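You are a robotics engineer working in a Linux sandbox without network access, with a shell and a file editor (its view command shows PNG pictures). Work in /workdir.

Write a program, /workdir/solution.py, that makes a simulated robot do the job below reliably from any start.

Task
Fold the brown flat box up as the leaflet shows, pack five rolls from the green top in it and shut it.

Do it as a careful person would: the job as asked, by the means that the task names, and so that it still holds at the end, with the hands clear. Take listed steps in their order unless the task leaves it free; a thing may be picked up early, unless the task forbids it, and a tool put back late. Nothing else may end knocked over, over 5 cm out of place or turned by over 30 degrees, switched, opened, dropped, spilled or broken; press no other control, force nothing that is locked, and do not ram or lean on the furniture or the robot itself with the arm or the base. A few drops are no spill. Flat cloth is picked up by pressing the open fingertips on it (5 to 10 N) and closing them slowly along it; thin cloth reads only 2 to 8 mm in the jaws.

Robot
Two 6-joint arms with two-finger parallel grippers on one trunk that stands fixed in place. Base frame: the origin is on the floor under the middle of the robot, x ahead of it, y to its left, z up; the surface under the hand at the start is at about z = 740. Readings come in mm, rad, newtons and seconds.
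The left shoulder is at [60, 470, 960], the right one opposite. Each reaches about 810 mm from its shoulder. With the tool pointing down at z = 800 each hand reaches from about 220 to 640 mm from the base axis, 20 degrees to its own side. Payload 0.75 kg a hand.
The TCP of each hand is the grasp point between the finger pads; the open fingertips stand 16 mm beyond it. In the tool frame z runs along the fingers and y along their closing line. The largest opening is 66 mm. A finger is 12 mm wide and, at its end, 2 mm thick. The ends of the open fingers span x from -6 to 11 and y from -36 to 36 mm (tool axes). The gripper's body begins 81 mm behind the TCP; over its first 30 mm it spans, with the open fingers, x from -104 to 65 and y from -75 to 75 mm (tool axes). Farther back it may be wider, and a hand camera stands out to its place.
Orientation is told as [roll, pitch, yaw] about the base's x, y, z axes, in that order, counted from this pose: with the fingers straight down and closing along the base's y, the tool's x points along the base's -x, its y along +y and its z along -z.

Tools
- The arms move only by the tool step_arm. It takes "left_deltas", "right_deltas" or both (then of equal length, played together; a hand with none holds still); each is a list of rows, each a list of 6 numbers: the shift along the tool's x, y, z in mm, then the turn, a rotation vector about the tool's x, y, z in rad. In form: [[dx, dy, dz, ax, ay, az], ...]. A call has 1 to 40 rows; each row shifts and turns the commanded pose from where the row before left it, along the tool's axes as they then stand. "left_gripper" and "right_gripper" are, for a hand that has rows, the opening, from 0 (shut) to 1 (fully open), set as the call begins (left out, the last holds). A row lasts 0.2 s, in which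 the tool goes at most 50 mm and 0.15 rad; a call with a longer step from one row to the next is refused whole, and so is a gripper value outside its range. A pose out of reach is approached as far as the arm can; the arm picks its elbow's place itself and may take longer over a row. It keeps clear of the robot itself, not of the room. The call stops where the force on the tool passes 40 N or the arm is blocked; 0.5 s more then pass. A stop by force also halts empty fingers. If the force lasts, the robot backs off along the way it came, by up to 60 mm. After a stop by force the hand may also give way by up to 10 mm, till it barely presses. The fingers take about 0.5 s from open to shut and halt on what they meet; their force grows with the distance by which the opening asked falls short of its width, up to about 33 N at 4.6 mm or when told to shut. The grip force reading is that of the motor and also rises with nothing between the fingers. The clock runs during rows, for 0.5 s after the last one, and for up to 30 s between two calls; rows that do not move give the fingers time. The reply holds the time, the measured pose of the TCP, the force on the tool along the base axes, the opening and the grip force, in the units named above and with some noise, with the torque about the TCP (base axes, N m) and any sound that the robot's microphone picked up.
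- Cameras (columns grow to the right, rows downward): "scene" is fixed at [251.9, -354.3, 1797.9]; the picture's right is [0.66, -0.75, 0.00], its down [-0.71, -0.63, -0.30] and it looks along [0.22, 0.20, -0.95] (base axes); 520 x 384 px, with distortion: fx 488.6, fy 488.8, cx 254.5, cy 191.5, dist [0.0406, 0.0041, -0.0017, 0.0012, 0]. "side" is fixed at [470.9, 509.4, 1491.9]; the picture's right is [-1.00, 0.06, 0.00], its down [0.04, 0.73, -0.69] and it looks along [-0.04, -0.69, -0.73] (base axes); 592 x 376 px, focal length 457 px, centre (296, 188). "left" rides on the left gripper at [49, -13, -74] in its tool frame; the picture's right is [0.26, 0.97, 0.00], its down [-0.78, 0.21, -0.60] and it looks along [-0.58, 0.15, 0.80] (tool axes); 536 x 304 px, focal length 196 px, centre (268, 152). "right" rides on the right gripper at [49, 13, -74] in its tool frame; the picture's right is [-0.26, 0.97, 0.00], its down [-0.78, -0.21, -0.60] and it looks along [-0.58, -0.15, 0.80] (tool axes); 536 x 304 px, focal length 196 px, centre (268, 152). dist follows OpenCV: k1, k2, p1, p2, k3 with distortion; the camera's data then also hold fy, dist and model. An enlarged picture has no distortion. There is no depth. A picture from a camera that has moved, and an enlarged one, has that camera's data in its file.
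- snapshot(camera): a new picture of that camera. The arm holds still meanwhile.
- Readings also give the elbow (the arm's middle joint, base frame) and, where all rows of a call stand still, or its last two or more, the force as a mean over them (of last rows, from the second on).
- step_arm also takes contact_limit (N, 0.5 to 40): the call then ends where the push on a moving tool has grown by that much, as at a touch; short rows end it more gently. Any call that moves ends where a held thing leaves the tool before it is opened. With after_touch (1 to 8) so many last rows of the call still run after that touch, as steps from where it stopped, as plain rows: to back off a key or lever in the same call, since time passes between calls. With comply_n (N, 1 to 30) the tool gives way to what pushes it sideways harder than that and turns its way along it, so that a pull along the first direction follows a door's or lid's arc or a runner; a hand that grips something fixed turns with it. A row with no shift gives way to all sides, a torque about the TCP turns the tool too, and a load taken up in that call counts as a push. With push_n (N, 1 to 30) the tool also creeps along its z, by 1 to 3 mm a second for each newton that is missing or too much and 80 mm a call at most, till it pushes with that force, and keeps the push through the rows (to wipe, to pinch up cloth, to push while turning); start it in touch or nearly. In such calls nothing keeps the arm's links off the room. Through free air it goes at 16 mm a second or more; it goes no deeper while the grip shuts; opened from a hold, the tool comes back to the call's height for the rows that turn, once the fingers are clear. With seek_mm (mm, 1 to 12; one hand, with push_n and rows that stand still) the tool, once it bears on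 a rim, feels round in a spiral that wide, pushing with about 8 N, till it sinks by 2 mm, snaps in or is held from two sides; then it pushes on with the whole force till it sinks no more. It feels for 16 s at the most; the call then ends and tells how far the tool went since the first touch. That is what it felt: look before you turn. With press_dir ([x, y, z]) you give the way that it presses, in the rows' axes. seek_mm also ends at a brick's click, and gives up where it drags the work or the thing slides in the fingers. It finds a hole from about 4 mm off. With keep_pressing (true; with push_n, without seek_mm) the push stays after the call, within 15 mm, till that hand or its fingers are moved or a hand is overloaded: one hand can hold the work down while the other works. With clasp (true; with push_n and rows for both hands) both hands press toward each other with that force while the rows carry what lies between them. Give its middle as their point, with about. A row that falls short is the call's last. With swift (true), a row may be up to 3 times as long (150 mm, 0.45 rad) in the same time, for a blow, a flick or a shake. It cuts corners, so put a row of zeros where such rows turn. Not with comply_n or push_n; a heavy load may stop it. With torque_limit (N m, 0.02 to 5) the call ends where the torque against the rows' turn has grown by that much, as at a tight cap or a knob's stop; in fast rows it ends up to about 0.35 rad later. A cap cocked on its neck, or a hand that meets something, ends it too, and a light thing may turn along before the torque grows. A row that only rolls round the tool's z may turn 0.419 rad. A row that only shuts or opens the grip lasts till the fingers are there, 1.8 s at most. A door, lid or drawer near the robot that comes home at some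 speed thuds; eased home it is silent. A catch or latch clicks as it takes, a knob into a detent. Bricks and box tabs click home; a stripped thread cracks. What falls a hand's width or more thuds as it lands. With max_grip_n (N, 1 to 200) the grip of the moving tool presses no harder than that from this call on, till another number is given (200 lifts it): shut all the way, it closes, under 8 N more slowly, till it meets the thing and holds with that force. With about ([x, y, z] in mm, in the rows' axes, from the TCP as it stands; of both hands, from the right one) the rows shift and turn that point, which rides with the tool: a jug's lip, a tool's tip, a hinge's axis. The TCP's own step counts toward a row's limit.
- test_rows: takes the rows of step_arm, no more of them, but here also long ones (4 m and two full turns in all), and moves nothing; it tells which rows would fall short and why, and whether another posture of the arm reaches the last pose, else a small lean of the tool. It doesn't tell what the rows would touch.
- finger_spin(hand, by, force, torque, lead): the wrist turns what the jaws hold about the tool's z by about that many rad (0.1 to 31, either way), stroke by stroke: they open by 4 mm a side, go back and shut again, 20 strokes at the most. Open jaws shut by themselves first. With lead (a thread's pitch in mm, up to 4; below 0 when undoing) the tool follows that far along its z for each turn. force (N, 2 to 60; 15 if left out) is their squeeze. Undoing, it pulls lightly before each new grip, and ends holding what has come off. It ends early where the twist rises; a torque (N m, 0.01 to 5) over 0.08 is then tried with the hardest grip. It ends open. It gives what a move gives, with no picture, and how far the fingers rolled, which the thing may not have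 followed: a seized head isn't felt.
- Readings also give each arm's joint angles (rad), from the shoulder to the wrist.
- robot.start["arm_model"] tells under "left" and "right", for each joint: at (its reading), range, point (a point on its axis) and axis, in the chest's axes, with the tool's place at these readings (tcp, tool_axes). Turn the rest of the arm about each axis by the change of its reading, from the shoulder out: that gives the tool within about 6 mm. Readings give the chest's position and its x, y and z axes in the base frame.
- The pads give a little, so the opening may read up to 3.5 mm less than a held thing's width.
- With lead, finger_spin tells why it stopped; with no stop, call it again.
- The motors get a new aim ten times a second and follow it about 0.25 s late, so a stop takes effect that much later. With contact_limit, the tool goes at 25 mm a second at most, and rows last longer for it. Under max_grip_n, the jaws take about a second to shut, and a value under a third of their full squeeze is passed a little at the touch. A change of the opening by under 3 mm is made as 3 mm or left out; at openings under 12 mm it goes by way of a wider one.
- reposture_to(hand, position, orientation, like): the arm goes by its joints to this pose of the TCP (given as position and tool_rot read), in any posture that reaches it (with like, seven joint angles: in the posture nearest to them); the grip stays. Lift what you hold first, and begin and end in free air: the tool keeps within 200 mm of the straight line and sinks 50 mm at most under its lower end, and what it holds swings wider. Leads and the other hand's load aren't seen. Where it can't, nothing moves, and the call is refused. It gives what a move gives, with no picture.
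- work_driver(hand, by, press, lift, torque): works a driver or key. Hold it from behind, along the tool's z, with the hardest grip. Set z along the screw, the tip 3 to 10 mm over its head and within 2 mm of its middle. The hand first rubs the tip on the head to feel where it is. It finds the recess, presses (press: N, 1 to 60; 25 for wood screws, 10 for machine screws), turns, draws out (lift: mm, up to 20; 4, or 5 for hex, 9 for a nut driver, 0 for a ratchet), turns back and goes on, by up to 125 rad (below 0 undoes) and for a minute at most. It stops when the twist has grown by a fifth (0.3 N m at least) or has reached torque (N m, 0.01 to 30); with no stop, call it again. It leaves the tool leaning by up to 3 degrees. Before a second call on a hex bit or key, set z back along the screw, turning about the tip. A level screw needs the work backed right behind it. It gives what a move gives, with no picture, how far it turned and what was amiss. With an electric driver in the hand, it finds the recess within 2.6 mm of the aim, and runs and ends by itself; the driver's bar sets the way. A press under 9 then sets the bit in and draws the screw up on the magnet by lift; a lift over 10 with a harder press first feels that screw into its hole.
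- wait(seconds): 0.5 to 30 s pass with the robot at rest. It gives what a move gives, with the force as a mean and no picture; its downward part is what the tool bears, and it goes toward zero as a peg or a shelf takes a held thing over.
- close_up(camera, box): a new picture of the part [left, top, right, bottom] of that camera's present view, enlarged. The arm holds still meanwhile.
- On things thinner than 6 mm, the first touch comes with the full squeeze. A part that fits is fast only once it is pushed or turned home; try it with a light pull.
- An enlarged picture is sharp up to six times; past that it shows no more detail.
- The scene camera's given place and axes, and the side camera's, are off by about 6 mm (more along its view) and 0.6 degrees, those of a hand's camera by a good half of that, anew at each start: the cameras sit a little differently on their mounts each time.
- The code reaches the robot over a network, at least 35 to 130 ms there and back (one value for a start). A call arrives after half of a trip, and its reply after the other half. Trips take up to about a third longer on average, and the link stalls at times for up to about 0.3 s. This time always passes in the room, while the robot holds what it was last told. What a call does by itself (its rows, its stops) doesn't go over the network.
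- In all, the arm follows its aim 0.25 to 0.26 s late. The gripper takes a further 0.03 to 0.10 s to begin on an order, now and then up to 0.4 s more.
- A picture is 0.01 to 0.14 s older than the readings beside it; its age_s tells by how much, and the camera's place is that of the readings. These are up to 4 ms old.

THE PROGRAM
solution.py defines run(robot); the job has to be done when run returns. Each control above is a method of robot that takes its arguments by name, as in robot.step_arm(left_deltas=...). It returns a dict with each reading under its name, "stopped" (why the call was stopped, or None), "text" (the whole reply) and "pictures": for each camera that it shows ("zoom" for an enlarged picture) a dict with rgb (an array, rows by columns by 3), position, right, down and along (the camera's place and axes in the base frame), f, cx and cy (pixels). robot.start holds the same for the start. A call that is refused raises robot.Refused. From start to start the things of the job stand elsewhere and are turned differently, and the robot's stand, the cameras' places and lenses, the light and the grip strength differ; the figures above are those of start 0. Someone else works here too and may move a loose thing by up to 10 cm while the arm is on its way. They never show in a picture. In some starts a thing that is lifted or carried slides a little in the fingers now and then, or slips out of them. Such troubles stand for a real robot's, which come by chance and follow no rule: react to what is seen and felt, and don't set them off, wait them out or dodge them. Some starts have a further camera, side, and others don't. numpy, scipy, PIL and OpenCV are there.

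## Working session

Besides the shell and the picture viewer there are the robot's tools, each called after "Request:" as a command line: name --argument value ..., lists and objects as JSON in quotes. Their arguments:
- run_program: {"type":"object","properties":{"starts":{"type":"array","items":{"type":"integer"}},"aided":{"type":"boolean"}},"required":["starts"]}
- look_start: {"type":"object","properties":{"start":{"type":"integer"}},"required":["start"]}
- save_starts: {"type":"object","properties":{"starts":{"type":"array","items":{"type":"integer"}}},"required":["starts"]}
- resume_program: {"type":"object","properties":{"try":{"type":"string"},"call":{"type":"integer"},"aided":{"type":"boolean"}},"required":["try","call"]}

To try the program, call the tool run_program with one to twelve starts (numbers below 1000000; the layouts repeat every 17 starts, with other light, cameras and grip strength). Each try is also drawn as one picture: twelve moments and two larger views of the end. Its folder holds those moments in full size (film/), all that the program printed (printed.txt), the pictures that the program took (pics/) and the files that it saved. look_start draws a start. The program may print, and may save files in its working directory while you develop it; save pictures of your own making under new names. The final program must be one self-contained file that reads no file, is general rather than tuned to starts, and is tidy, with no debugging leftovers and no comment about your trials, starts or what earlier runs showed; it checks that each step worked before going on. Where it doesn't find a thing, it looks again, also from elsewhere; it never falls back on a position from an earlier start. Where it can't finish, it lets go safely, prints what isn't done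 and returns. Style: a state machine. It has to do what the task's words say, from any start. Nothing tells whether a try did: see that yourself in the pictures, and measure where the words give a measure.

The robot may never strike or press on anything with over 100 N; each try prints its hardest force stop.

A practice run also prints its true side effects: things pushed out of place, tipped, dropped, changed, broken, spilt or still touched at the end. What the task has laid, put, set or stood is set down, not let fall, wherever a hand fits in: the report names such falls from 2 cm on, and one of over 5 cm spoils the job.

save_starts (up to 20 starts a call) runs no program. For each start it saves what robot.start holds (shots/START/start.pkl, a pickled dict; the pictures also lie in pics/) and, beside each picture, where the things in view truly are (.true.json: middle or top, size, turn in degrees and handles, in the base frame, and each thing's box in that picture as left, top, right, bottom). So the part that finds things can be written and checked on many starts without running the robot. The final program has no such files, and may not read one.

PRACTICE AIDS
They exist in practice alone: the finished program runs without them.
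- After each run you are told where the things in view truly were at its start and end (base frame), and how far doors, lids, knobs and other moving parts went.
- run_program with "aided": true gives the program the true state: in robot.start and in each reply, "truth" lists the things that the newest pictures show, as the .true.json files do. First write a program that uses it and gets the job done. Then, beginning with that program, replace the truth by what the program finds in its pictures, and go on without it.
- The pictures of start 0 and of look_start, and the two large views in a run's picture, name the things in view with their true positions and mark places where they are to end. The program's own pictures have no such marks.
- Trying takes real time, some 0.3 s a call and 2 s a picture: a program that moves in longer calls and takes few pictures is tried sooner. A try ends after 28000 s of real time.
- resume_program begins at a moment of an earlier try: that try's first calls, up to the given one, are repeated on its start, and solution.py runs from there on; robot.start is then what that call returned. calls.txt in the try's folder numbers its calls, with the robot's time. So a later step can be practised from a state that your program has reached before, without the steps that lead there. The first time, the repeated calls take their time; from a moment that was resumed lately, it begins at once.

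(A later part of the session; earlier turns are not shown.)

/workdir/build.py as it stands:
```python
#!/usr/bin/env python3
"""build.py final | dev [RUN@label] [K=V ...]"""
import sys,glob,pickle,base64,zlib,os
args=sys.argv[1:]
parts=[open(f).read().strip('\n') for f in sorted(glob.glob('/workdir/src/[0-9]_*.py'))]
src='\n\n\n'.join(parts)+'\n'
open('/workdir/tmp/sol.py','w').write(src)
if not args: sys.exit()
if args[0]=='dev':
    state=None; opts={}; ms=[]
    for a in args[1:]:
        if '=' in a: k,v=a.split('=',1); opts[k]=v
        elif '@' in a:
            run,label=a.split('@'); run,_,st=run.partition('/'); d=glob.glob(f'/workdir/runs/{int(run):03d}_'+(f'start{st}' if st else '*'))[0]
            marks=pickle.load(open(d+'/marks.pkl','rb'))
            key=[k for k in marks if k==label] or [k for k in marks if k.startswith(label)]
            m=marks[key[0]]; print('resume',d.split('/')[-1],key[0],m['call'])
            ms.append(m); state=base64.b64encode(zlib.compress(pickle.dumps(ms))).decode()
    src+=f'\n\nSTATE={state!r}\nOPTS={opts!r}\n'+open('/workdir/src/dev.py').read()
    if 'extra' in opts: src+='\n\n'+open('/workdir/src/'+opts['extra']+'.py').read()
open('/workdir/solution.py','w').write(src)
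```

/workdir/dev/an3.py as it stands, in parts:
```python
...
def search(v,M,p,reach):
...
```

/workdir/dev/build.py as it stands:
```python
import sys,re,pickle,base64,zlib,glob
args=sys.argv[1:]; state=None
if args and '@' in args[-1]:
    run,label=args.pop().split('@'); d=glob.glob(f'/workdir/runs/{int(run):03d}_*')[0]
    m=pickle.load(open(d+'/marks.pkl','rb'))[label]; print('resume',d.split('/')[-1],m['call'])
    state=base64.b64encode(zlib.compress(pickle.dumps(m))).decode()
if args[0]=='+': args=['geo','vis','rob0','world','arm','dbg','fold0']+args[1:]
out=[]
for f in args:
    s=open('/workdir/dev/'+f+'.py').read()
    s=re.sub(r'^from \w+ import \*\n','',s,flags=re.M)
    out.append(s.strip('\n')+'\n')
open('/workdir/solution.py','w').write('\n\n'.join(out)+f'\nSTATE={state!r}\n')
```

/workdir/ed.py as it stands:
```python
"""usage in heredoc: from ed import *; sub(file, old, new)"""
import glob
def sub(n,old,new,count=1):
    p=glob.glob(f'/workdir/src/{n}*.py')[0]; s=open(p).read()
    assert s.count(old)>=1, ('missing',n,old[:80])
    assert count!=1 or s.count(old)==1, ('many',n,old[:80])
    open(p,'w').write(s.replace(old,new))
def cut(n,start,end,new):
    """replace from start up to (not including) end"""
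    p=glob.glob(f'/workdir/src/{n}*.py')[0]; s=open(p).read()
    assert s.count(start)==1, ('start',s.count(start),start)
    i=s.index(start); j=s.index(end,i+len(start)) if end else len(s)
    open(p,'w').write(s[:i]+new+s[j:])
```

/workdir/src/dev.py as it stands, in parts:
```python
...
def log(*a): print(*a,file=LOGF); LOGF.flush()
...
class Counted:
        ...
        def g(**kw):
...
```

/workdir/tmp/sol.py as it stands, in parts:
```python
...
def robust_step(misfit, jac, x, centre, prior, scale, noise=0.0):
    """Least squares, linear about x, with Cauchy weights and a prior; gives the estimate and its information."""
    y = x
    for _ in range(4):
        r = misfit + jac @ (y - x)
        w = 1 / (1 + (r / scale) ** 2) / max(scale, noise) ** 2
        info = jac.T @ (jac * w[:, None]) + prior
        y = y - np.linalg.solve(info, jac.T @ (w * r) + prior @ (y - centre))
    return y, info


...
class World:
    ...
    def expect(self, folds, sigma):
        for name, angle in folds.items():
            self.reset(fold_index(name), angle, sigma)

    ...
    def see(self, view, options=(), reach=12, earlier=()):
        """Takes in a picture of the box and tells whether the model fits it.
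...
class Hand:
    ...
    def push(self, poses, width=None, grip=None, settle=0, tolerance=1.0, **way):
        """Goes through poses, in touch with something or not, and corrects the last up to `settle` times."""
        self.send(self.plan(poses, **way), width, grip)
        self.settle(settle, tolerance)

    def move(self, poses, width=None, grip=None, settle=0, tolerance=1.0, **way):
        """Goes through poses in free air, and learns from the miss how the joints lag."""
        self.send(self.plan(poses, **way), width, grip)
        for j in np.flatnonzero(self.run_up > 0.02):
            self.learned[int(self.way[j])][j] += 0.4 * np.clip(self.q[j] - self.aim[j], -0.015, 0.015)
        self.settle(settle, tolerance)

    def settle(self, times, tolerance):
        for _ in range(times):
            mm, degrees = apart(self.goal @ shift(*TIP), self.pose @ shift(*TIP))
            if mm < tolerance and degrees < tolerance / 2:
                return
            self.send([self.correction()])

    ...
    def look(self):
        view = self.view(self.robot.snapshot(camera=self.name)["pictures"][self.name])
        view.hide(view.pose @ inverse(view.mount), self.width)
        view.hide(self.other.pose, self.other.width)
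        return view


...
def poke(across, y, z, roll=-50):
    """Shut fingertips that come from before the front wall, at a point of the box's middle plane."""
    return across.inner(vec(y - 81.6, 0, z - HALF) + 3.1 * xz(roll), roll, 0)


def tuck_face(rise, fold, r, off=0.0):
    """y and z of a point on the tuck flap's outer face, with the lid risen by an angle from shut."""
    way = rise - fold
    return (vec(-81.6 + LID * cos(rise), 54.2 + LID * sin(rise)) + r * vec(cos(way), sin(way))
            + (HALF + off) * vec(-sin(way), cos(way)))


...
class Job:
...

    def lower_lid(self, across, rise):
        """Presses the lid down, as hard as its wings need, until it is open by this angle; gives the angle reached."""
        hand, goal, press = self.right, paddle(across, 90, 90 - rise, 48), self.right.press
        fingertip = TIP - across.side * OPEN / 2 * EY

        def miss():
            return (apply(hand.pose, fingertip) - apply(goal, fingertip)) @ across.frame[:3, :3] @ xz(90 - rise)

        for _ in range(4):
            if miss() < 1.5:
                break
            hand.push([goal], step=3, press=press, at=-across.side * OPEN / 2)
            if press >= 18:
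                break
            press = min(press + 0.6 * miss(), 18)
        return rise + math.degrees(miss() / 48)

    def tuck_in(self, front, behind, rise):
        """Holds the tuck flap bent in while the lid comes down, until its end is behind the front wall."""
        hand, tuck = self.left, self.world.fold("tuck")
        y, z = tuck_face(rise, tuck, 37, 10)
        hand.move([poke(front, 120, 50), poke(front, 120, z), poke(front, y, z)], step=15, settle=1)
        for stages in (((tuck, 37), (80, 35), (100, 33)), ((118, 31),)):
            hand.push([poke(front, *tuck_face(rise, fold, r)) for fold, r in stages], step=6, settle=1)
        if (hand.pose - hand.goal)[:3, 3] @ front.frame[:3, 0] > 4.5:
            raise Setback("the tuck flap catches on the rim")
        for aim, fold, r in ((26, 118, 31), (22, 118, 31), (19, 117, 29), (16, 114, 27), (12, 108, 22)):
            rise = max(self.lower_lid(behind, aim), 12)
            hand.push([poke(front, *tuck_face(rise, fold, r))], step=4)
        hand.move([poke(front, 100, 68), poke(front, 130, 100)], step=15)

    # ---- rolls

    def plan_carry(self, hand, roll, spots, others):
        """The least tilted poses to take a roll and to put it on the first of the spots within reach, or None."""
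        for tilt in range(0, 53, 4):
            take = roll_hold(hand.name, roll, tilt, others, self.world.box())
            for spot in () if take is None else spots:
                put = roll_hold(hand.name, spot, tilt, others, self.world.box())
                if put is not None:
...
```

```bash
cd /workdir; for r in 159 160; do sed -E 's/(FBE|NBE|FFE|NFE|FS|NS|front|inner|FW|NW|rim)=[-0-9/]+ //g' runs/${r}_start421/log.txt | cut -c1-130 | sed -n '9,60p'; echo; done
```

```text
926 1454s shut:2051 R17 tip 1,-350,41 miss 1,-1,2 w20 g0 F-8,-1,6 | back=52 box 400 60 -1 
927 1456s push_back_wall_up:1720 R9 tip -0,-129,17 miss -0,-1,-4 w20 g0 F-8,-7,5 | back=52 lid=53 box 400 60 -1 
928 1457s push_back_wall_up:1720 R1 tip 1,-129,19 miss 1,0,-1 w20 g0 F3,2,-8 | back=52 lid=53 box 400 60 -1 
929 1460s push_back_wall_up:1721 R11 tip 2,-96,37 miss 2,-3,-1 w20 g0 F-9,-10,6 | back=85 lid=53 tuck=30 box 401 60 0 
930 1461s push_back_wall_up:1721 R1 tip 2,-94,37 miss 2,-1,-1 w19 g0 F-4,-7,4 | back=87 lid=53 tuck=30 box 401 60 -1 
931 1462s push_back_wall_up:1722 R4 tip 3,-93,50 miss 3,-1,1 w20 g0 F7,4,-9 | back=86 lid=55 tuck=30 box 402 60 -1 
932 1463s push_back_wall_up:1724 R2 tip 3,-86,56 miss 3,-2,3 w20 g0 F-7,-9,4 | back=86 lid=57 tuck=30 box 402 60 -1 
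933 1464s push_back_wall_up:1724 R2 tip 4,-80,59 miss 4,-2,3 w34 g0 F-10,-10,4 | back=86 lid=58 tuck=30 box 402 61 -1 
934 1465s push_back_wall_up:1724 R2 tip 2,-75,58 miss 2,-3,-1 w50 g0 F-8,-9,6 | back=85 lid=63 tuck=30 box 402 61 -1 
935 1466s push_back_wall_up:1724 R2 tip 2,-70,60 miss 2,-3,-2 w66 g0 F-9,-8,5 | back=84 lid=64 tuck=30 box 401 60 -1 
936 1467s lower_lid:1737 R2 tip 2,-67,58 miss 2,-1,-0 w66 g0 F-6,-9,5 | back=85 lid=67 tuck=30 box 401 60 -1 
937 1468s lower_lid:1737 R1 tip 2,-66,56 miss 2,-2,0 w66 g0 F-7,-8,6 | back=85 lid=69 tuck=30 box 401 60 -1 
938 1471s tuck_in:1747 L13 tip -1,86,147 miss -1,-1,0 w0 g23 F-9,5,2 | back=85 lid=69 tuck=30 box 401 61 -1 
939 1472s tuck_in:1747 L1 tip 0,86,147 miss 0,-2,0 w0 g23 F-6,4,4 | back=85 lid=69 tuck=30 box 401 61 -1 
940 1475s tuck_in:1749 L10 tip 2,68,101 miss 2,3,-1 w0 g23 F-8,9,4 | back=85 lid=71 tuck=70 box 402 57 -1 
941 1476s tuck_in:1749 L1 tip 2,66,101 miss 2,1,-2 w0 g24 F-8,8,3 | back=85 lid=70 tuck=75 box 402 57 -1 
942 1477s tuck_in:1749 L2 tip 4,59,100 miss 4,4,-2 w0 g23 F-7,10,5 | back=85 lid=71 tuck=92 box 402 57 -1 
943 1477s tuck_in:1749 L1 tip 4,57,103 miss 4,2,1 w0 g23 F2,7,-4 | back=85 lid=71 tuck=94 box 402 57 -1 
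944 1478s lower_lid:1737 R2 tip 3,-65,56 miss 3,-2,3 w66 g0 F-8,-13,10 | back=85 lid=71 tuck=94 box 403 57 -1 
945 1479s lower_lid:1737 R1 tip 3,-66,53 miss 3,-4,-0 w66 g0 F-8,-13,9 | back=86 lid=74 tuck=79 box 403 55 -1 
946 1480s tuck_in:1754 L3 tip 4,61,94 miss 4,3,2 w0 g23 F2,3,5 | back=86 lid=78 tuck=56 box 403 53 -1 
947 1482s tuck_in:1754 L3 tip 4,63,82 miss 4,3,1 w0 g23 F2,5,5 | back=87 lid=82 tuck=55 box 403 53 -1 
948 1483s lower_lid:1737 R2 tip 3,-65,43 miss 3,-5,-5 w66 g0 F-6,-8,7 | back=87 lid=83 tuck=44 box 403 55 -1 
949 1484s tuck_in:1754 L5 tip 3,63,67 miss 3,-1,3 w0 g23 F3,-0,5 | back=87 lid=88 tuck=38 box 403 55 -1 
950 1485s tuck_in:1754 L2 tip 3,64,63 miss 3,-2,5 w0 g23 F-1,-2,6 | back=87 lid=89 tuck=27 box 403 55 -1 
951 1486s tuck_in:1754 L2 tip 0,68,63 miss 0,-2,1 w0 g23 F9,-5,-7 | back=89 lid=88 tuck=29 box 402 56 -1 
952 1488s tuck_in:1755 L6 tip 0,130,98 miss 0,-2,1 w0 g23 F9,-4,-7 | back=90 lid=83 tuck=32 box 402 56 -1 
953 1490s lower_lid:1737 R4 tip 2,-60,37 miss 2,-3,-1 w66 g0 F-8,-11,10 | back=89 lid=88 tuck=32 box 403 59 -1 
954 1490s lower_lid:1737 R2 tip 2,-59,37 miss 2,-1,2 w66 g0 F-8,-11,12 | back=89 lid=88 tuck=31 box 404 60 -1 
955 1491s lower_lid:1737 R1 tip 2,-58,37 miss 2,-1,2 w66 g0 F-5,-7,13 | back=89 lid=88 tuck=31 box 404 61 -1 
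956 1492s lower_lid:1737 R1 tip 2,-58,37 miss 2,-1,2 w66 g0 F-6,-6,12 | back=89 lid=88 tuck=28 box 404 61 -1 
957 1493s lower_lid:1737 R1 tip 3,-58,36 miss 3,-1,2 w66 g0 F-5,-4,13 | back=89 lid=88 tuck=25 box 404 61 -1 
958 1495s shut:2064 R7 tip -1,-108,86 miss -1,-1,-1 w66 g0 F10,8,-8 | back=59 lid=55 box 403 60 -1 
=== MARK check.958 real 57
959 1500s park:1291 R23 tip -91,-662,243 miss -2,-1,-1 w66 g0 F-7,4,-4 | lid=54 tuck=30 box 403 60 -1 
960 1504s check:2077 L14 tip -31,150,109 miss -1,-0,-1 w66 g0 F10,-6,-3 | lid=54 tuck=30 box 403 60 -1 
961 SEE left check:2077 ok clash 0.01 1.0s box 399 61 -1.0 err [-3.8  0.6 -0. ] lid=56/54 tuck=88/30 NW=88/91
!!! SETBACK check the lid does not stay shut check:2088
962 1506s let_go:2100 L2 tip -36,149,109 miss -0,-0,0 w66 g0 F9,-6,-4 | lid=54 tuck=30 box 403 60 -1 
963 1508s let_go:2101 L6 tip -41,161,181 miss -1,-1,-2 w66 g0 F1,-2,-6 | lid=54 tuck=30 box 403 60 -1 
964 1511s park:1291 L14 tip -107,365,245 miss 1,-2,1 w66 g0 F10,-2,2 | box 403 60 -1 
965 SEE scene locate:1321 ok clash 0.00 0.2s box 396 60 -0.9 err [-6.7 -0.   0.1] inner=101/91
966 SEE scene recover:2111 ok clash 0.01 1.2s box 397 60 -0.9 err [-6.4 -0.1  0.1] inner=101/91
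966 SEE scene recover:2111 ok clash 0.00 0.5s box 397 60 -0.9 err [-6.4 -0.1  0.1] inner=101/91
=== MARK shut.966 real 69
967 1517s look_at_lid:2012 R14 tip -151,-171,199 miss -1,-1,-1 w66 g0 F-4,-12,-3 | back=52 lid=54 tuck=30 box 403 60 -1 
968 SEE right look_at_lid:2012 ok clash 0.01 1.1s box 399 60 -0.5 err [-4.2 -0.3  0.5] back=51/52 lid=54/54 NW=88/91
969 1522s shut:2049 L14 tip 0,128,80 miss 0,0,2 w66 g0 F1,1,5 | lid=54 tuck=30 box 403 60 -1 
970 SEE left shut:2049 ok clash 0.01 0.1s box 398 61 -0.9 err [-4.5  0.8  0.1] NW=88/91
971 1524s shut:2050 L6 tip 2,85,39 miss 2,0,-1 w0 g25 F-7,5,6 | tuck=30 box 403 60 -1 
972 1525s shut:2050 L1 tip 3,85,39 miss 3,-0,-0 w0 g25 F-1,-1,4 | tuck=30 box 403 60 -1 
973 1529s shut:2051 R17 tip 0,-348,42 miss 0,1,3 w20 g0 F-8,-2,5 | back=52 box 403 60 -1 

843 1325s shut:2051 R17 tip 2,-351,42 miss 2,-3,3 w20 g0 F-9,-1,6 | tuck=65 box 401 61 0 
844 1327s swing_lid_up:1708 R5 tip 1,-282,37 miss 1,-1,-0 w20 g0 F-9,-4,5 | tuck=65 box 401 61 0 
845 1332s swing_lid_up:1711 R24 tip -0,-82,155 miss -0,-3,-4 w66 g0 F-9,-10,2 | back=90 lid=12 tuck=65 box 401 61 0 
846 1335s swing_lid_up:1714 R11 tip -0,-64,93 miss -0,-0,0 w66 g1 F2,0,6 | back=90 lid=35 box 401 61 0 
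847 1337s swing_lid_up:1714 R4 tip 0,-68,71 miss 0,1,3 w66 g1 F-6,-8,8 | back=90 lid=45 tuck=65 box 401 61 0 
848 1337s swing_lid_up:1714 R1 tip 0,-68,68 miss 0,1,1 w66 g1 F-8,-8,8 | back=90 lid=47 tuck=65 box 401 61 0 
849 1339s lower_lid:1737 R3 tip 1,-66,63 miss 1,1,4 w66 g1 F-7,-7,9 | back=90 lid=53 tuck=65 box 401 61 0 
850 1339s lower_lid:1737 R1 tip 1,-67,60 miss 1,1,1 w66 g1 F-6,-5,7 | back=90 lid=55 tuck=65 box 401 61 0 
851 1340s lower_lid:1737 R1 tip 0,-67,57 miss 0,-1,-1 w66 g1 F-8,-7,9 | back=90 lid=59 tuck=65 box 401 61 0 
852 1341s lower_lid:1737 R1 tip 1,-66,54 miss 1,-1,-2 w66 g1 F-8,-8,8 | back=90 lid=64 tuck=65 box 401 61 0 
853 1344s tuck_in:1747 L11 tip -0,93,112 miss -0,1,-1 w0 g24 F-8,4,4 | back=90 lid=64 tuck=65 box 401 61 0 
854 1345s tuck_in:1747 L1 tip 3,92,113 miss 3,0,-1 w0 g23 F-10,2,2 | back=90 lid=64 tuck=65 box 401 61 0 
855 1346s tuck_in:1749 L6 tip 1,70,93 miss 1,3,-2 w0 g23 F-8,7,4 | back=90 lid=65 tuck=92 box 401 61 0 
856 1347s tuck_in:1749 L1 tip 2,68,95 miss 2,1,-1 w0 g24 F-7,7,4 | back=89 lid=68 tuck=92 box 401 61 0 
857 1348s tuck_in:1749 L2 tip 2,62,93 miss 2,5,-2 w0 g24 F-8,10,6 | back=86 lid=75 tuck=91 box 401 58 0 
858 1349s tuck_in:1749 L1 tip 4,59,93 miss 4,2,-2 w0 g24 F-10,10,5 | back=86 lid=75 tuck=92 box 401 56 0 
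859 1350s tuck_in:1754 L2 tip 3,62,87 miss 3,3,-0 w0 g24 F2,1,5 | back=86 lid=75 tuck=87 box 401 56 0 
860 1351s lower_lid:1737 R3 tip 2,-66,48 miss 2,-5,-2 w66 g0 F-9,-12,11 | back=86 lid=77 tuck=84 box 402 56 0 
861 1352s tuck_in:1754 L3 tip 6,66,79 miss 6,5,0 w0 g23 F1,5,7 | back=86 lid=77 tuck=84 box 402 56 0 
862 1353s lower_lid:1737 R1 tip 2,-65,48 miss 2,-5,1 w66 g1 F-12,-17,14 | back=87 lid=77 tuck=84 box 402 56 0 
863 1354s lower_lid:1737 R1 tip 3,-65,48 miss 3,-5,1 w66 g1 F-8,-15,16 | back=87 lid=77 tuck=84 box 403 57 0 
864 1355s lower_lid:1737 R1 tip 3,-65,48 miss 3,-5,0 w66 g2 F-7,-12,15 | back=87 lid=77 tuck=84 box 403 57 0 
865 1356s lower_lid:1737 R1 tip 3,-65,48 miss 3,-5,1 w66 g1 F-9,-15,16 | back=87 lid=77 tuck=84 box 403 57 0 
866 1356s tuck_in:1754 L1 tip 5,68,77 miss 5,6,-1 w0 g23 F2,4,6 | back=87 lid=77 tuck=84 box 403 57 1 
867 1357s lower_lid:1737 R1 tip 4,-64,48 miss 4,-5,3 w66 g1 F-9,-14,18 | back=87 lid=76 tuck=84 box 403 57 1 
868 1358s lower_lid:1737 R1 tip 4,-64,48 miss 4,-5,3 w66 g2 F-4,-10,21 | back=87 lid=76 tuck=85 box 403 57 1 
869 1359s lower_lid:1737 R1 tip 4,-65,48 miss 4,-6,3 w66 g1 F-4,-8,23 | back=87 lid=77 tuck=84 box 403 57 1 
870 1360s lower_lid:1737 R1 tip 5,-65,49 miss 5,-6,3 w66 g1 F-6,-7,26 | back=86 lid=77 tuck=83 box 403 57 1 
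871 1361s tuck_in:1754 L1 tip 2,68,76 miss 2,4,-3 w0 g24 F6,-3,-8 | back=86 lid=77 tuck=83 box 403 57 1 
872 1362s lower_lid:1737 R2 tip 5,-65,49 miss 5,-7,7 w66 g1 F-7,-11,28 | back=86 lid=77 tuck=83 box 403 57 1 
873 1363s lower_lid:1737 R1 tip 6,-65,48 miss 6,-7,6 w66 g1 F-1,-5,34 | back=86 lid=77 tuck=83 box 403 57 1 
874 1364s lower_lid:1737 R1 tip 6,-65,49 miss 6,-7,6 w66 g1 F-4,-8,36 | back=86 lid=77 tuck=83 box 403 57 1 
875 1365s tuck_in:1754 L2 tip 3,68,83 miss 3,1,1 w0 g24 F9,-5,-6 | back=86 lid=78 tuck=82 box 403 57 1 
876 1366s tuck_in:1755 L6 tip 2,132,99 miss 2,1,2 w0 g24 F9,-4,-7 | back=87 lid=90 tuck=19 box 401 53 1 
877 1368s lower_lid:1737 R3 tip 4,-67,36 miss 4,-10,2 w66 g1 F-6,-7,32 | back=88 lid=91 tuck=4 box 401 52 1 
878 1370s shut:2064 R7 tip -2,-108,86 miss -2,-1,-1 w66 g0 F9,8,-7 | back=60 lid=55 box 401 60 -2 
=== MARK check.878 real 61
879 1375s park:1291 R23 tip -104,-662,244 miss -1,-1,0 w66 g0 F-8,5,-5 | lid=53 tuck=29 box 401 60 -2 
880 1378s check:2077 L14 tip -32,149,110 miss -2,-1,-0 w66 g0 F10,-6,-3 | lid=53 tuck=29 box 401 60 -2 
881 SEE left check:2077 ok clash 0.01 1.1s box 397 61 -1.4 err [-3.9  0.6  0.6] lid=51/53 tuck=88/29 NW=88/92
!!! SETBACK check the lid does not stay shut check:2088
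882 1380s let_go:2100 L2 tip -37,149,110 miss -0,0,0 w66 g0 F10,-5,-2 | lid=53 tuck=29 box 401 60 -2 
883 1382s let_go:2101 L6 tip -44,161,183 miss -2,-0,-1 w66 g0 F-0,-1,-9 | lid=53 tuck=29 box 401 60 -2 
884 1386s park:1291 L14 tip -108,365,245 miss 0,-2,1 w66 g0 F10,-3,1 | box 401 60 -2 
885 SEE scene locate:1321 ok clash 0.00 0.3s box 394 60 -1.3 err [-6.9  0.3  0.7] inner=101/91
886 SEE scene recover:2111 ok clash 0.01 1.3s box 394 60 -1.4 err [-6.5  0.2  0.6] inner=101/91
886 SEE scene recover:2111 ok clash 0.01 0.5s box 395 60 -1.3 err [-6.5  0.1  0.7] inner=101/91
=== MARK shut.886 real 74
887 1392s look_at_lid:2012 R14 tip -151,-170,199 miss -1,0,-1 w66 g0 F-4,-11,-2 | back=52 lid=53 tuck=29 box 401 60 -2 
888 SEE right look_at_lid:2012 ok clash 0.01 1.2s box 397 60 -1.0 err [-4.3 -0.5  1. ] back=51/52 lid=54/53 NW=88/92
889 1397s shut:2049 L14 tip -0,128,78 miss -0,0,0 w66 g0 F2,1,4 | lid=53 tuck=29 box 401 60 -2 
890 SEE left shut:2049 ok clash 0.01 0.1s box 397 61 -1.3 err [-4.4  0.5  0.7] NW=88/92
```

```bash
cd /workdir; sed -n 1,110p src/1_geometry.py | grep -n -i -B1 -A22 "^PANELS" | head -80; python3 - <<'E'
import re,glob
for f in sorted(glob.glob('/workdir/runs/1[3-5]*/log.txt')):
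    L=[l for l in open(f) if re.match(r'\d+ \d+s (tuck_in|lower_lid)',l)]
    T=[l for l in L if 'tuck_in' in l]
    if not T: continue
    def val(l,k): m=re.search(r'\b'+k+r'=(-?\d+)',l); return int(m.group(1)) if m else -1
    print(f.split('/')[-2],'NW',[val(l,'NW') for l in T[:6]],'FW',[val(l,'FW') for l in T[:6]],'tuck',[val(l,'tuck') for l in T[:6]],'back',min(val(l,'back') for l in T[:6]))
E
```

```text
133_start232 NW [-1, -1, -1, -1, -1, -1] FW [89, 89, 89, 89, 89, 89] tuck [63, 63, 99, 101, 113, 116] back 90
136_start232 NW [-1, -1, -1, -1, -1, -1] FW [-1, -1, -1, -1, -1, -1] tuck [69, 69, 101, 101, 117, 115] back 90
136_start245 NW [-1, -1, -1, -1, -1, -1] FW [-1, -1, -1, -1, -1, -1] tuck [67, 67, 94, 96, 108, 114] back 90
136_start246 NW [-1, -1, -1, -1, -1, -1] FW [-1, -1, -1, -1, -1, -1] tuck [68, 68, 93, 96, 110, 114] back 90
136_start247 NW [-1, -1, -1, -1, -1, -1] FW [-1, -1, -1, -1, -1, -1] tuck [66, 66, 89, 89, 100, 108] back 86
136_start248 NW [-1, -1, -1, -1, -1, -1] FW [-1, -1, -1, -1, -1, -1] tuck [64, 64, 92, 93, 109, 114] back 90
136_start249 NW [-1, -1, -1, -1, -1, -1] FW [-1, -1, -1, -1, -1, -1] tuck [64, 64, 93, 96, 109, 114] back 90
136_start250 NW [-1, -1, -1, -1, -1, -1] FW [-1, -1, -1, -1, -1, -1] tuck [64, 64, 91, 98, 113, 116] back 89
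136_start251 NW [-1, -1, -1, -1, -1, -1] FW [-1, -1, -1, -1, -1, -1] tuck [71, 71, 99, 100, 114, 117] back 90
136_start252 NW [-1, -1, -1, -1, -1, -1] FW [88, 88, -1, -1, -1, -1] tuck [63, 63, 92, 92, 105, 111] back 86
136_start253 NW [-1, -1, -1, -1, -1, -1] FW [-1, -1, -1, -1, -1, -1] tuck [66, 66, 97, 98, 113, 117] back 90
136_start254 NW [-1, -1, -1, -1, -1, -1] FW [-1, -1, -1, -1, -1, -1] tuck [66, 66, 92, 94, 109, 111] back 89
138_start244 NW [-1, -1, -1, -1, -1, -1] FW [-1, -1, -1, -1, -1, -1] tuck [62, 62, 96, 99, 111, 114] back 90
138_start255 NW [-1, -1, -1, -1, -1, -1] FW [-1, -1, -1, -1, -1, -1] tuck [71, 71, 95, 97, 111, 115] back 90
138_start256 NW [-1, -1, -1, -1, -1, -1] FW [-1, -1, -1, -1, -1, -1] tuck [63, 63, 94, 94, 109, 116] back 89
138_start257 NW [-1, -1, -1, -1, -1, -1] FW [-1, -1, -1, -1, -1, -1] tuck [67, 67, 91, 92, 103, 110] back 86
138_start258 NW [-1, -1, -1, -1, -1, -1] FW [-1, -1, -1, -1, -1, -1] tuck [65, 65, 94, 95, 109, 115] back 90
138_start259 NW [-1, -1, -1, -1, -1, -1] FW [-1, -1, -1, -1, -1, -1] tuck [63, 63, 93, 94, 110, 115] back 89
138_start260 NW [-1, -1, -1, -1, -1, -1] FW [-1, -1, -1, -1, -1, -1] tuck [66, 66, 89, 89, 103, 108] back 86
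138_start261 NW [-1, -1, -1, -1, -1, -1] FW [-1, -1, -1, -1, -1, -1] tuck [66, 92, 93, 107, 114, 98] back 86
138_start262 NW [-1, -1, -1, -1, -1, -1] FW [-1, -1, -1, -1, -1, -1] tuck [66, 66, 92, 94, 110, 114] back 90
138_start263 NW [-1, -1, -1, -1, -1, -1] FW [-1, -1, -1, -1, -1, -1] tuck [67, 67, 98, 99, 112, 116] back 90
145_start310 NW [-1, -1, -1, -1, -1, -1] FW [-1, -1, -1, -1, -1, -1] tuck [66, 66, 91, 92, 105, 110] back 88
145_start311 NW [-1, -1, -1, -1, -1, -1] FW [-1, -1, -1, -1, -1, -1] tuck [64, 64, 90, 90, 108, 115] back 88
145_start312 NW [-1, -1, -1, -1, -1, -1] FW [-1, -1, -1, -1, -1, -1] tuck [70, 70, 89, 92, 108, 112] back 89
145_start313 NW [-1, -1, -1, -1, -1, -1] FW [-1, -1, -1, -1, -1, -1] tuck [69, 69, 97, 101, 114, 118] back 90
145_start314 NW [-1, -1, -1, -1, -1, -1] FW [-1, -1, -1, -1, -1, -1] tuck [71, 94, 97, 109, 113, 110] back 90
145_start315 NW [-1, -1, -1, -1, -1, -1] FW [-1, -1, -1, -1, -1, -1] tuck [64, 64, 90, 90, 88, 98] back 86
145_start316 NW [-1, -1, -1, -1, -1, -1] FW [-1, -1, -1, -1, -1, -1] tuck [65, 65, 90, 91, 106, 111] back 87
145_start317 NW [-1, -1, -1, -1, -1, -1] FW [-1, -1, -1, -1, -1, -1] tuck [68, 94, 98, 112, 114, 109] back 90
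145_start318 NW [-1, -1, -1, -1, -1, -1] FW [-1, -1, -1, -1, -1, -1] tuck [65, 93, 97, 109, 113, 109] back 89
145_start319 NW [-1, -1, -1, -1, -1, -1] FW [-1, -1, -1, -1, -1, -1] tuck [67, 92, 97, 113, 115, 111] back 89
147_start327 NW [-1, -1, -1, -1, -1, -1] FW [-1, -1, -1, -1, -1, -1] tuck [76, 76, 95, 97, 112, 116] back 90
147_start328 NW [-1, -1, -1, -1, -1, -1] FW [-1, -1, -1, -1, -1, -1] tuck [66, 66, 93, 94, 111, 114] back 90
147_start329 NW [-1, -1, -1, -1, -1, -1] FW [-1, -1, -1, -1, -1, -1] tuck [69, 69, 93, 94, 113, 118] back 89
147_start332 NW [-1, -1, -1, -1, -1, -1] FW [-1, -1, -1, -1, -1, -1] tuck [68, 88, 88, 90, 106, 96] back 86
147_start335 NW [-1, -1, -1, -1, -1, -1] FW [-1, -1, -1, -1, -1, -1] tuck [66, 90, 90, 104, 109, 106] back 86
147_start336 NW [-1, -1, -1, -1, -1, -1] FW [-1, -1, -1, -1, -1, -1] tuck [71, 71, 88, 90, 109, 117] back 89
150_start400 NW [-1, -1, -1, -1, -1, -1] FW [-1, -1, -1, -1, -1, -1] tuck [66, 66, 97, 98, 115, 118] back 89
150_start401 NW [-1, -1, -1, -1, -1, -1] FW [93, 93, -1, -1, -1, -1] tuck [68, 68, 95, 96, 112, 117] back 90
150_start403 NW [-1, -1, -1, -1, -1, -1] FW [-1, -1, -1, -1, -1, -1] tuck [62, 62, 91, 94, 102, 107] back 86
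150_start404 NW [-1, -1, -1, -1, -1, -1] FW [-1, -1, -1, -1, -1, -1] tuck [67, 94, 97, 113, 116, 111] back 89
150_start405 NW [-1, -1, -1, -1, -1, -1] FW [-1, -1, -1, -1, -1, -1] tuck [66, 66, 94, 97, 112, 116] back 90
150_start406 NW [-1, -1, -1, -1, -1, -1] FW [-1, -1, -1, -1, -1, -1] tuck [68, 68, 90, 91, 110, 111] back 89
150_start407 NW [-1, -1, -1, -1, -1, -1] FW [-1, -1, -1, -1, -1, -1] tuck [65, 65, 93, 96, 110, 114] back 90
150_start408 NW [-1, -1, -1, -1, -1, -1] FW [-1, -1, -1, -1, -1, -1] tuck [68, 68, 95, 98, 110, 114] back 90
150_start409 NW [-1, -1, -1, -1, -1, -1] FW [-1, -1, -1, -1, -1, -1] tuck [66, 66, 95, 98, 112, 118] back 90
150_start410 NW [-1, -1, -1, -1, -1, -1] FW [-1, -1, -1, -1, -1, -1] tuck [70, 70, 94, 99, 112, 116] back 90
150_start411 NW [-1, -1, -1, -1, -1, -1] FW [-1, -1, -1, -1, -1, -1] tuck [64, 64, 95, 99, 111, 112] back 90
152_start412 NW [-1, -1, -1, -1, -1, -1] FW [-1, -1, -1, -1, -1, -1] tuck [66, 66, 94, 97, 115, 116] back 89
152_start413 NW [-1, -1, -1, -1, -1, -1] FW [-1, -1, -1, -1, -1, -1] tuck [68, 68, 93, 95, 112, 115] back 89
152_start414 NW [-1, -1, -1, -1, -1, -1] FW [-1, -1, -1, -1, -1, -1] tuck [70, 70, 95, 99, 113, 117] back 90
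152_start415 NW [-1, -1, -1, -1, -1, -1] FW [-1, -1, -1, -1, -1, -1] tuck [65, 65, 100, 102, 113, 116] back 90
152_start416 NW [-1, -1, -1, -1, -1, -1] FW [-1, -1, -1, -1, -1, -1] tuck [65, 65, 98, 100, 112, 115] back 90
152_start417 NW [-1, -1, -1, -1, -1, -1] FW [-1, -1, -1, -1, -1, -1] tuck [64, 64, 89, 89, 102, 107] back 86
152_start418 NW [-1, -1, -1, -1, -1, -1] FW [-1, -1, -1, -1, -1, -1] tuck [67, 67, 96, 97, 110, 114] back 90
152_start419 NW [-1, -1, -1, -1, -1, -1] FW [-1, -1, -1, -1, -1, -1] tuck [67, 97, 99, 112, 116, 105] back 86
152_start420 NW [-1, -1, -1, -1, -1, -1] FW [-1, -1, -1, -1, -1, -1] tuck [67, 67, 94, 96, 110, 114] back 90
152_start421 NW [-1, -1, -1, -1, -1, -1] FW [-1, -1, -1, -1, -1, -1] tuck [65, 65, 87, 87, 91, 102] back 86
152_start422 NW [-1, -1, -1, -1, -1, -1] FW [-1, -1, -1, -1, -1, -1] tuck [75, 75, 94, 96, 112, 114] back 90
152_start423 NW [-1, -1, -1, -1, -1, -1] FW [89, 89, -1, -1, -1, -1] tuck [54, 54, 93, 93, 103, 107] back 86
154_start421 NW [-1, -1, -1, -1, -1, -1] FW [-1, -1, -1, -1, -1, -1] tuck [65, 65, 87, 87, 83, 83] back 86
155_start421 NW [-1, -1, -1, -1, -1, -1] FW [93, 93, 93, 93, 92, 92] tuck [65, 65, 92, 92, 90, 93] back 86
156_start421 NW [-1, -1, -1, -1, -1, -1] FW [92, 92, -1, -1, -1, -1] tuck [30, 30, 53, 53, 54, 59] back 86
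158_start421 NW [-1, -1, -1, -1, -1, -1] FW [93, 93, 93, 93, 93, 93] tuck [65, 65, 65, 65, 76, 84] back 90
159_start421 NW [92, 92, -1, -1, -1, -1] FW [92, 92, -1, -1, -1, 92] tuck [30, 30, 70, 75, 92, 94] back 85
```

```bash
cd /workdir; sed -n 75,150p src/1_geometry.py; python3 - <<'E'
import re,glob
rows=[]
for f in sorted(glob.glob('/workdir/runs/1[3-5]*/log.txt')):
    A=list(open(f)); i=next((k for k,l in enumerate(A) if 'tuck_in' in l),None)
    if i is None: continue
    T=[l for l in A if re.match(r'\d+ \d+s tuck_in',l)]
    def val(l,k): m=re.search(r'\b'+k+r'=(-?\d+)(?!/|\d)',l); return int(m.group(1)) if m else None
    def last(k): return next((v for l in A[i::-1] if (v:=val(l,k)) is not None),None)
    rows.append((min(val(l,'back') for l in T[:5]),f.split('/')[-2],last('NW'),last('FW'),[val(l,'tuck') for l in T[:6]],[val(l,'lid') for l in T[:6]]))
for r in sorted(rows,key=lambda r:r[0]): print(*r)
E
```

```text
        t[:3, 3] = pos
    return t


def inverse(t):
    return frame(t[:3, :3].T, -t[:3, :3].T @ t[:3, 3])


def apply(t, points):
    return np.asarray(points, float) @ t[:3, :3].T + t[:3, 3]


def about(point, rot):
    point = np.asarray(point, float)
    return frame(rot, point - rot @ point)


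def shift(*xyz):
    return frame(pos=vec(*xyz))


def nudge(x):
    return frame(turn(x[3:6]), x[:3])


def on_table(x, y, yaw=0.0):
    return frame(turn(EZ * yaw), vec(x, y, TABLE_Z))


def between(a, b, t):
    return frame(a[:3, :3] @ turn(t * rotvec_of(a[:3, :3].T @ b[:3, :3])), a[:3, 3] + t * (b[:3, 3] - a[:3, 3]))


def apart(a, b):
    """Distance and angle between two poses."""
    d = inverse(a) @ b
    return np.linalg.norm(d[:3, 3]), math.degrees(np.linalg.norm(rotvec_of(d[:3, :3])))


def spaced(poses, step, twist):
    """The path through the poses, without the first, in steps of at most so many mm and rad."""
    out = []
    for a, b in zip(poses, poses[1:]):
        mm, degrees = apart(a, b)
        n = max(1, math.ceil(max(mm / step, math.radians(degrees) / twist) - 1e-6))
        out += [between(a, b, (i + 1) / n) for i in range(n)]
    return out


# ------------------------------------------------------------------------------------------------------------- box

CARD, HALF = 2.7, 1.35
WALL, RIM, LID = 52.9, 7.0, 153.8
FLAP_LENGTH = {"near side": 53.2, "far side": 53.2, "near wing": 44.7, "far wing": 44.7, "tuck": 45.1, "rim": 57.5}
ROLL_RADIUS, ROLL_HEIGHT, ROLLS = 27.0, 20.0, 5


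def mirrored(half):
    return half + [(-x, y) for x, y in reversed(half)]


def make_panels():
    """For each panel of the flat blank: its parent, a point of its crease, the crease's axis and its outline."""
    panels = {
        "base": (None, (0, 0), (1, 0), mirrored([(106.5, -81.6), (106.5, 81.6)])),
        "front": ("base", (0, 81.6), (1, 0), mirrored([(108.0, 81.6), (108.0, 134.5)])),
        "rim": ("front", (0, 134.5), (1, 0), mirrored([(103.8, 134.5), (103.8, 141.5)])),
        "inner": ("rim", (0, 141.5), (1, 0), mirrored([(103.6, 141.5), (100.9, 192.0)])),
        "back": ("base", (0, -81.6), (-1, 0), mirrored([(106.6, -134.4), (106.6, -81.6)])),
        "lid": ("back", (0, -134.4), (-1, 0), mirrored([(102.6, -288.4), (102.6, -134.4)])),
        "tuck": ("lid", (0, -288.2), (-1, 0), mirrored([(85.8, -333.3), (97.6, -288.2)])),
    }
    wall = [(106.5, -79.0), (159.7, -79.0), (159.7, 79.0), (106.5, 79.0)]
    ear = [(109.7, 78.2), (157.7, 78.2), (157.7, 118.2), (147.7, 137.9), (109.7, 137.9)]
    wing = [(102.2, -280.9), (146.9, -264.1), (146.9, -190.6), (138.1, -173.0), (129.2, -159.5), (120.2, -149.6),
            (111.3, -143.5), (102.2, -141.3)]Traceback (most recent call last):
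  File "<stdin>", line 9, in <module>
ValueError: min() iterable argument is empty
```

```bash
cd /workdir; python3 - <<'E'
from ed import *
sub(6,'def lower_lid(self, across, rise):','def lower_lid(self, across, rise, tries=4):')
sub(6,'''        for _ in range(4):
            if miss() < 1.5:''','''        for _ in range(tries):
            if miss() < 1.5:''')
cut(6,'    def tuck_in(','    # ---- rolls','''    def tuck_in(self, front, behind, rise):
        """Holds the tuck flap bent in while the lid comes down, until its end is behind the front wall."""
        hand, tuck = self.left, self.world.fold("tuck")
        hand.move([poke(front, 120, 50), poke(front, 135, 105)], step=15)
        self.world.expect({"back": 89, "lid": 90 - rise, "near wing": 90, "far wing": 90}, 3)
        self.world.see(hand.look(), [{"back": b, "lid": l} for b in (84, 87, 90) for l in range(52, 80, 2)])
        print("rise", rise, 180 - self.world.fold("back") - self.world.fold("lid"))
        y, z = tuck_face(rise, tuck, 37, 10)
        hand.move([poke(front, 120, z), poke(front, y, z)], step=15, settle=1)
        stages = (tuck, 37), (80, 36), (95, 35), (114, 34)
        hand.push([poke(front, *tuck_face(rise, fold, r)) for fold, r in stages], step=6, settle=1)
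        for aim, fold, r in ((25, 115, 33), (21, 115, 32), (17, 114, 31), (13, 110, 27)):
            rise = np.clip(self.lower_lid(behind, aim, 2), 13, aim + 2)
            hand.push([poke(front, *tuck_face(rise, fold, r))], step=4)
        hand.settle(2, 2)
        self.lower_lid(behind, 11)
        hand.move([poke(front, 100, 68), poke(front, 130, 100)], step=15)

''')
E
./build.py dev 152/421@shut 154/421@shut.919 truth=0 setbacks=0
cat > tk.sh <<'E'
#!/bin/bash
# tk.sh RUN... : the tuck part of a log
for r in "$@"; do for f in runs/${r}_start*/log.txt; do echo $f; grep -E "tuck_in|lower_lid|SETBACK|SHOT|SEE left check" $f | sed -E 's/(FBE|NBE|FFE|NFE|FS|NS|front|inner|FW|NW|rim)=[-0-9/]+ //g; s/^[0-9]+ [0-9]+s //; s/ w[0-9]+ g[0-9]+//; s/\[\[.*//' | cut -c1-130 | head -${N:-32}; done; done
E
chmod +x tk.sh
```

```text
resume 152_start421 shut.836 836
resume 154_start421 shut.919 919
```

Request:
resume_program --try "152_start421" --call 836 --aided true

```text
start 421: the program ran to its end; ended at 1399 s after 49 calls; force stops 0; side effects: none; picture: runs/161_start421/film.png
truly, at the start (base frame, mm): brown flat box middle [479.0, -197.0, 741.0], turned 167.0 degrees; roll middle [503.0, 82.0, 750.0], turned 87.0 degrees; brown flat box inside top [478.0, -199.0, 743.0], turned 167.0 degrees; roll middle [321.0, 63.0, 750.0], turned -100.0 degrees; roll middle [521.0, 210.0, 750.0], turned 50.0 degrees; roll middle [374.0, 165.0, 750.0], turned -63.0 degrees; roll middle [406.0, 54.0, 750.0], turned 21.0 degrees; brown flat box right side middle [349.0, -168.0, 741.0], turned to 0.0 degrees (shut 90.0, open 0.0); brown flat box right front ear middle [372.0, -63.0, 741.0], turned to -0.0 degrees (shut 90.0, open 0.0); brown flat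 box right back ear middle [325.0, -273.0, 741.0], turned to 0.0 degrees (shut 90.0, open 0.0); brown flat box front wall middle [502.0, -92.0, 741.0], turned to -0.0 degrees (shut 90.0, open 0.0); brown flat box wall top middle [509.0, -62.0, 741.0], turned to -0.0 degrees (shut 90.0, open 0.0); brown flat box inner wall middle [515.0, -34.0, 741.0], turned to -0.0 degrees (shut 90.0, open 0.0); brown flat box back wall middle [455.0, -303.0, 741.0], turned to -0.0 degrees (shut 90.0, open 0.0); brown flat box right lid wing middle [312.0, -380.0, 741.0], turned to 0.0 degrees (shut 90.0, open 0.0); brown flat box left side middle [609.0, -226.0, 741.0], turned to 0.0 degrees (shut 90.0, open 0.0)
truly, at the end (base frame, mm): brown flat box middle [402.0, 60.0, 741.0], turned -180.0 degrees; roll middle [405.0, 58.0, 753.0], turned -20.0 degrees; roll middle [451.0, 98.0, 753.0], turned 40.0 degrees; roll middle [355.0, 99.0, 753.0], turned -135.0 degrees; roll middle [452.0, 18.0, 753.0], turned -10.0 degrees; hinge pin middle [388.0, 622.0, 759.0], turned -90.0 degrees; hinge pin middle [426.0, 622.0, 759.0], turned -90.0 degrees; hinge pin middle [464.0, 622.0, 759.0], turned -90.0 degrees; pin rest middle [445.0, 625.0, 750.0], turned -90.0 degrees; hinge pin middle [502.0, 622.0, 759.0], turned -90.0 degrees; brown flat box wall top middle [401.0, 139.0, 795.0], turned to 88.6 degrees (shut 90.0, open 0.0); brown flat box right front ear middle [324.0, 139.0, 768.0], turned to 89.6 degrees (shut 90.0, open 0.0); brown flat box front wall middle [401.0, 142.0, 768.0], turned to 89.5 degrees (shut 90.0, open 0.0); brown flat box inner wall middle [401.0, 135.0, 769.0], turned to 90.6 degrees (shut 90.0, open 0.0); brown flat box lid flap middle [401.0, 131.0,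 767.0], turned to 85.5 degrees (shut 90.0, open 0.0); brown flat box right side middle [295.0, 60.0, 768.0], turned to 89.6 degrees (shut 90.0, open 0.0)
truly, parts that move: brown flat box right side turns from 90 (shut) to 0 (open) degrees: 0 at the start, 0 to 89.6 on the way, 89.6 at the end; brown flat box right front ear turns from 90 (shut) to 0 (open) degrees: -0 at the start, -0 to 89.6 on the way, 89.6 at the end; brown flat box right back ear turns from 90 (shut) to 0 (open) degrees: 0 at the start, 0 to 90 on the way, 89.5 at the end; brown flat box front wall turns from 90 (shut) to 0 (open) degrees: -0 at the start, -0 to 89.5 on the way, 89.5 at the end; brown flat box wall top turns from 90 (shut) to 0 (open) degrees: -0 at the start, -0 to 90.7 on the way, 88.6 at the end; brown flat box inner wall turns from 90 (shut) to 0 (open) degrees: -0 at the start, -0 to 90.6 on the way, 90.6 at the end; brown flat box back wall turns from 90 (shut) to 0 (open) degrees: -0 at the start, -0 to 90.5 on the way, 87.7 at the end; brown flat box right lid wing turns from 90 (shut) to 0 (open) degrees: 0 at the start, 0 to 93.1 on the way, 92.6 at the end
```

```bash
cd /workdir; ./tk.sh 161; head -c 200 runs/161_start421/printed.txt
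```

```text
runs/161_start421/log.txt
lower_lid:1737 R3 tip 1,-66,63 miss 1,1,4 F-6,-6,8 | back=90 lid=53 tuck=65 box 401 61 0 
lower_lid:1737 R1 tip 1,-67,59 miss 1,1,-0 F-8,-6,7 | back=90 lid=57 tuck=65 box 401 61 0 
lower_lid:1737 R1 tip 1,-66,57 miss 1,0,-1 F-7,-8,8 | back=90 lid=60 tuck=65 box 401 61 0 
lower_lid:1737 R1 tip 1,-65,55 miss 1,-0,-1 F-6,-7,8 | back=90 lid=63 tuck=65 box 401 61 0 
tuck_in:1746 L7 tip 3,138,103 miss 3,1,-0 F8,-4,-6 | back=90 lid=64 tuck=65 box 401 61 0 
855 SEE left tuck_in:1748 ok clash 0.02 0.4s box 397 61 0.4 err [-4.5  0.3  0.4] back=87/90 lid=68/64
tuck_in:1751 L5 tip -0,92,113 miss -0,1,-2 F-8,4,4 | back=90 lid=64 tuck=65 box 401 61 0 
tuck_in:1751 L1 tip 1,92,114 miss 1,0,-1 F-9,3,2 | back=90 lid=64 tuck=65 box 401 61 0 
tuck_in:1753 L8 tip 3,63,91 miss 3,4,-2 F-8,9,5 | back=89 lid=68 tuck=105 box 401 61 0 
tuck_in:1753 L1 tip 2,61,91 miss 2,1,-1 F-8,11,3 | back=89 lid=68 tuck=111 box 401 61 0 
tuck_in:1756 L2 tip 3,64,85 miss 3,3,-2 F2,1,5 | back=89 lid=69 tuck=105 box 401 61 0 
lower_lid:1737 R3 tip 1,-64,45 miss 1,-3,-4 F-9,-12,8 | back=86 lid=80 tuck=93 box 401 60 0 
tuck_in:1756 L5 tip 2,69,65 miss 2,4,-2 F2,2,5 | back=87 lid=82 tuck=93 box 402 59 0 
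tuck_in:1756 L2 tip 2,69,61 miss 2,4,-2 F-0,0,5 | back=87 lid=82 tuck=93 box 402 59 0 
lower_lid:1737 R3 tip 1,-62,40 miss 1,-4,-3 F-8,-10,9 | back=87 lid=86 tuck=92 box 402 59 0 
tuck_in:1756 L2 tip 2,70,58 miss 2,1,-1 F1,-1,4 | back=88 lid=86 tuck=92 box 402 59 0 
tuck_in:1757 L1 tip -1,70,58 miss -1,2,-1 F-4,3,4 | back=88 lid=86 tuck=92 box 402 59 0 
tuck_in:1757 L1 tip -1,69,59 miss -1,1,-0 F-5,5,5 | back=87 lid=87 tuck=91 box 402 59 0 
tuck_in:1759 L6 tip 1,132,99 miss 1,0,1 F10,-4,-7 | back=87 lid=87 tuck=91 box 402 59 0 
lower_lid:1737 R2 tip 1,-60,36 miss 1,-3,-2 F-6,-9,9 | back=88 lid=90 tuck=89 box 402 60 0 
lower_lid:1737 R2 tip 1,-60,34 miss 1,-3,-1 F-6,-9,10 | back=88 lid=93 tuck=86 box 402 60 0 
874 SEE left check:2081 ok clash 0.01 1.1s box 397 61 0.5 err [-4.7  1.   0.5] lid=92/94 NW=88/93
883 SEE left check:2081 ok clash 0.01 1.1s box 397 61 0.6 err [-4.7  0.9  0.6] lid=92/94 NW=88/93
SHOT end box 402 60 0 
rise 29.096777245718553 25.349020429034965
last state done
calls 885 setbacks 0
                                                                                                                        
```

```bash
cd /workdir; python3 - <<'E'
import re,glob,pickle
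rows=[]
for f in sorted(glob.glob('/workdir/runs/1[3-5]*/log.txt')):
    A=list(open(f)); T=[l for l in A if re.match(r'\d+ \d+s tuck_in',l)]
    if not T: continue
    def val(l,k): m=re.search(r'\b'+k+r'=(-?\d+)(?!/|\d)',l); return int(m.group(1)) if m else None
    C=[l for l in A if re.match(r'\d+ \d+s (check|park)',l)]
    i=next(k for k,l in enumerate(A) if 'MARK check' in l) if any('MARK check' in l for l in A) else None
    if i is None: continue
    seq=[(val(l,'back'),val(l,'lid'),val(l,'tuck')) for l in A[i:] if val(l,'lid') is not None]
    rows.append((val(T[0],'tuck'),f.split('/')[-2],seq[:1],seq[-1:],sum('SEE left check' in l for l in A)))
for r in sorted(rows):
    if r[0]>=69 or r[0]<63: print(*r)
E
```

```text
30 156_start421 [(None, 55, 29)] [(86, 74, 39)] 1
30 159_start421 [(None, 54, 30)] [(None, 53, 35)] 7
54 152_start423 [(None, 92, 88)] [(None, 94, 86)] 2
62 138_start244 [(None, 92, 88)] [(None, 95, 85)] 2
62 150_start403 [(None, 91, 88)] [(None, 94, 86)] 2
69 136_start232 [(None, 89, 90)] [(None, 95, 85)] 3
69 145_start313 [(None, 93, 86)] [(None, 94, 86)] 2
69 147_start329 [(None, 93, 87)] [(None, 94, 86)] 2
70 145_start312 [(None, 91, 89)] [(None, 92, 88)] 2
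70 150_start410 [(None, 94, 85)] [(None, 95, 85)] 3
70 152_start414 [(None, 91, 89)] [(None, 94, 86)] 2
71 136_start251 [(None, 91, 88)] [(None, 95, 85)] 2
71 138_start255 [(None, 92, 87)] [(None, 94, 86)] 2
71 145_start314 [(None, 92, 88)] [(None, 94, 86)] 2
71 147_start336 [(None, 91, 88)] [(None, 94, 86)] 2
75 152_start422 [(None, 94, 86)] [(None, 94, 85)] 2
76 147_start327 [(None, 93, 87)] [(None, 94, 86)] 2
```

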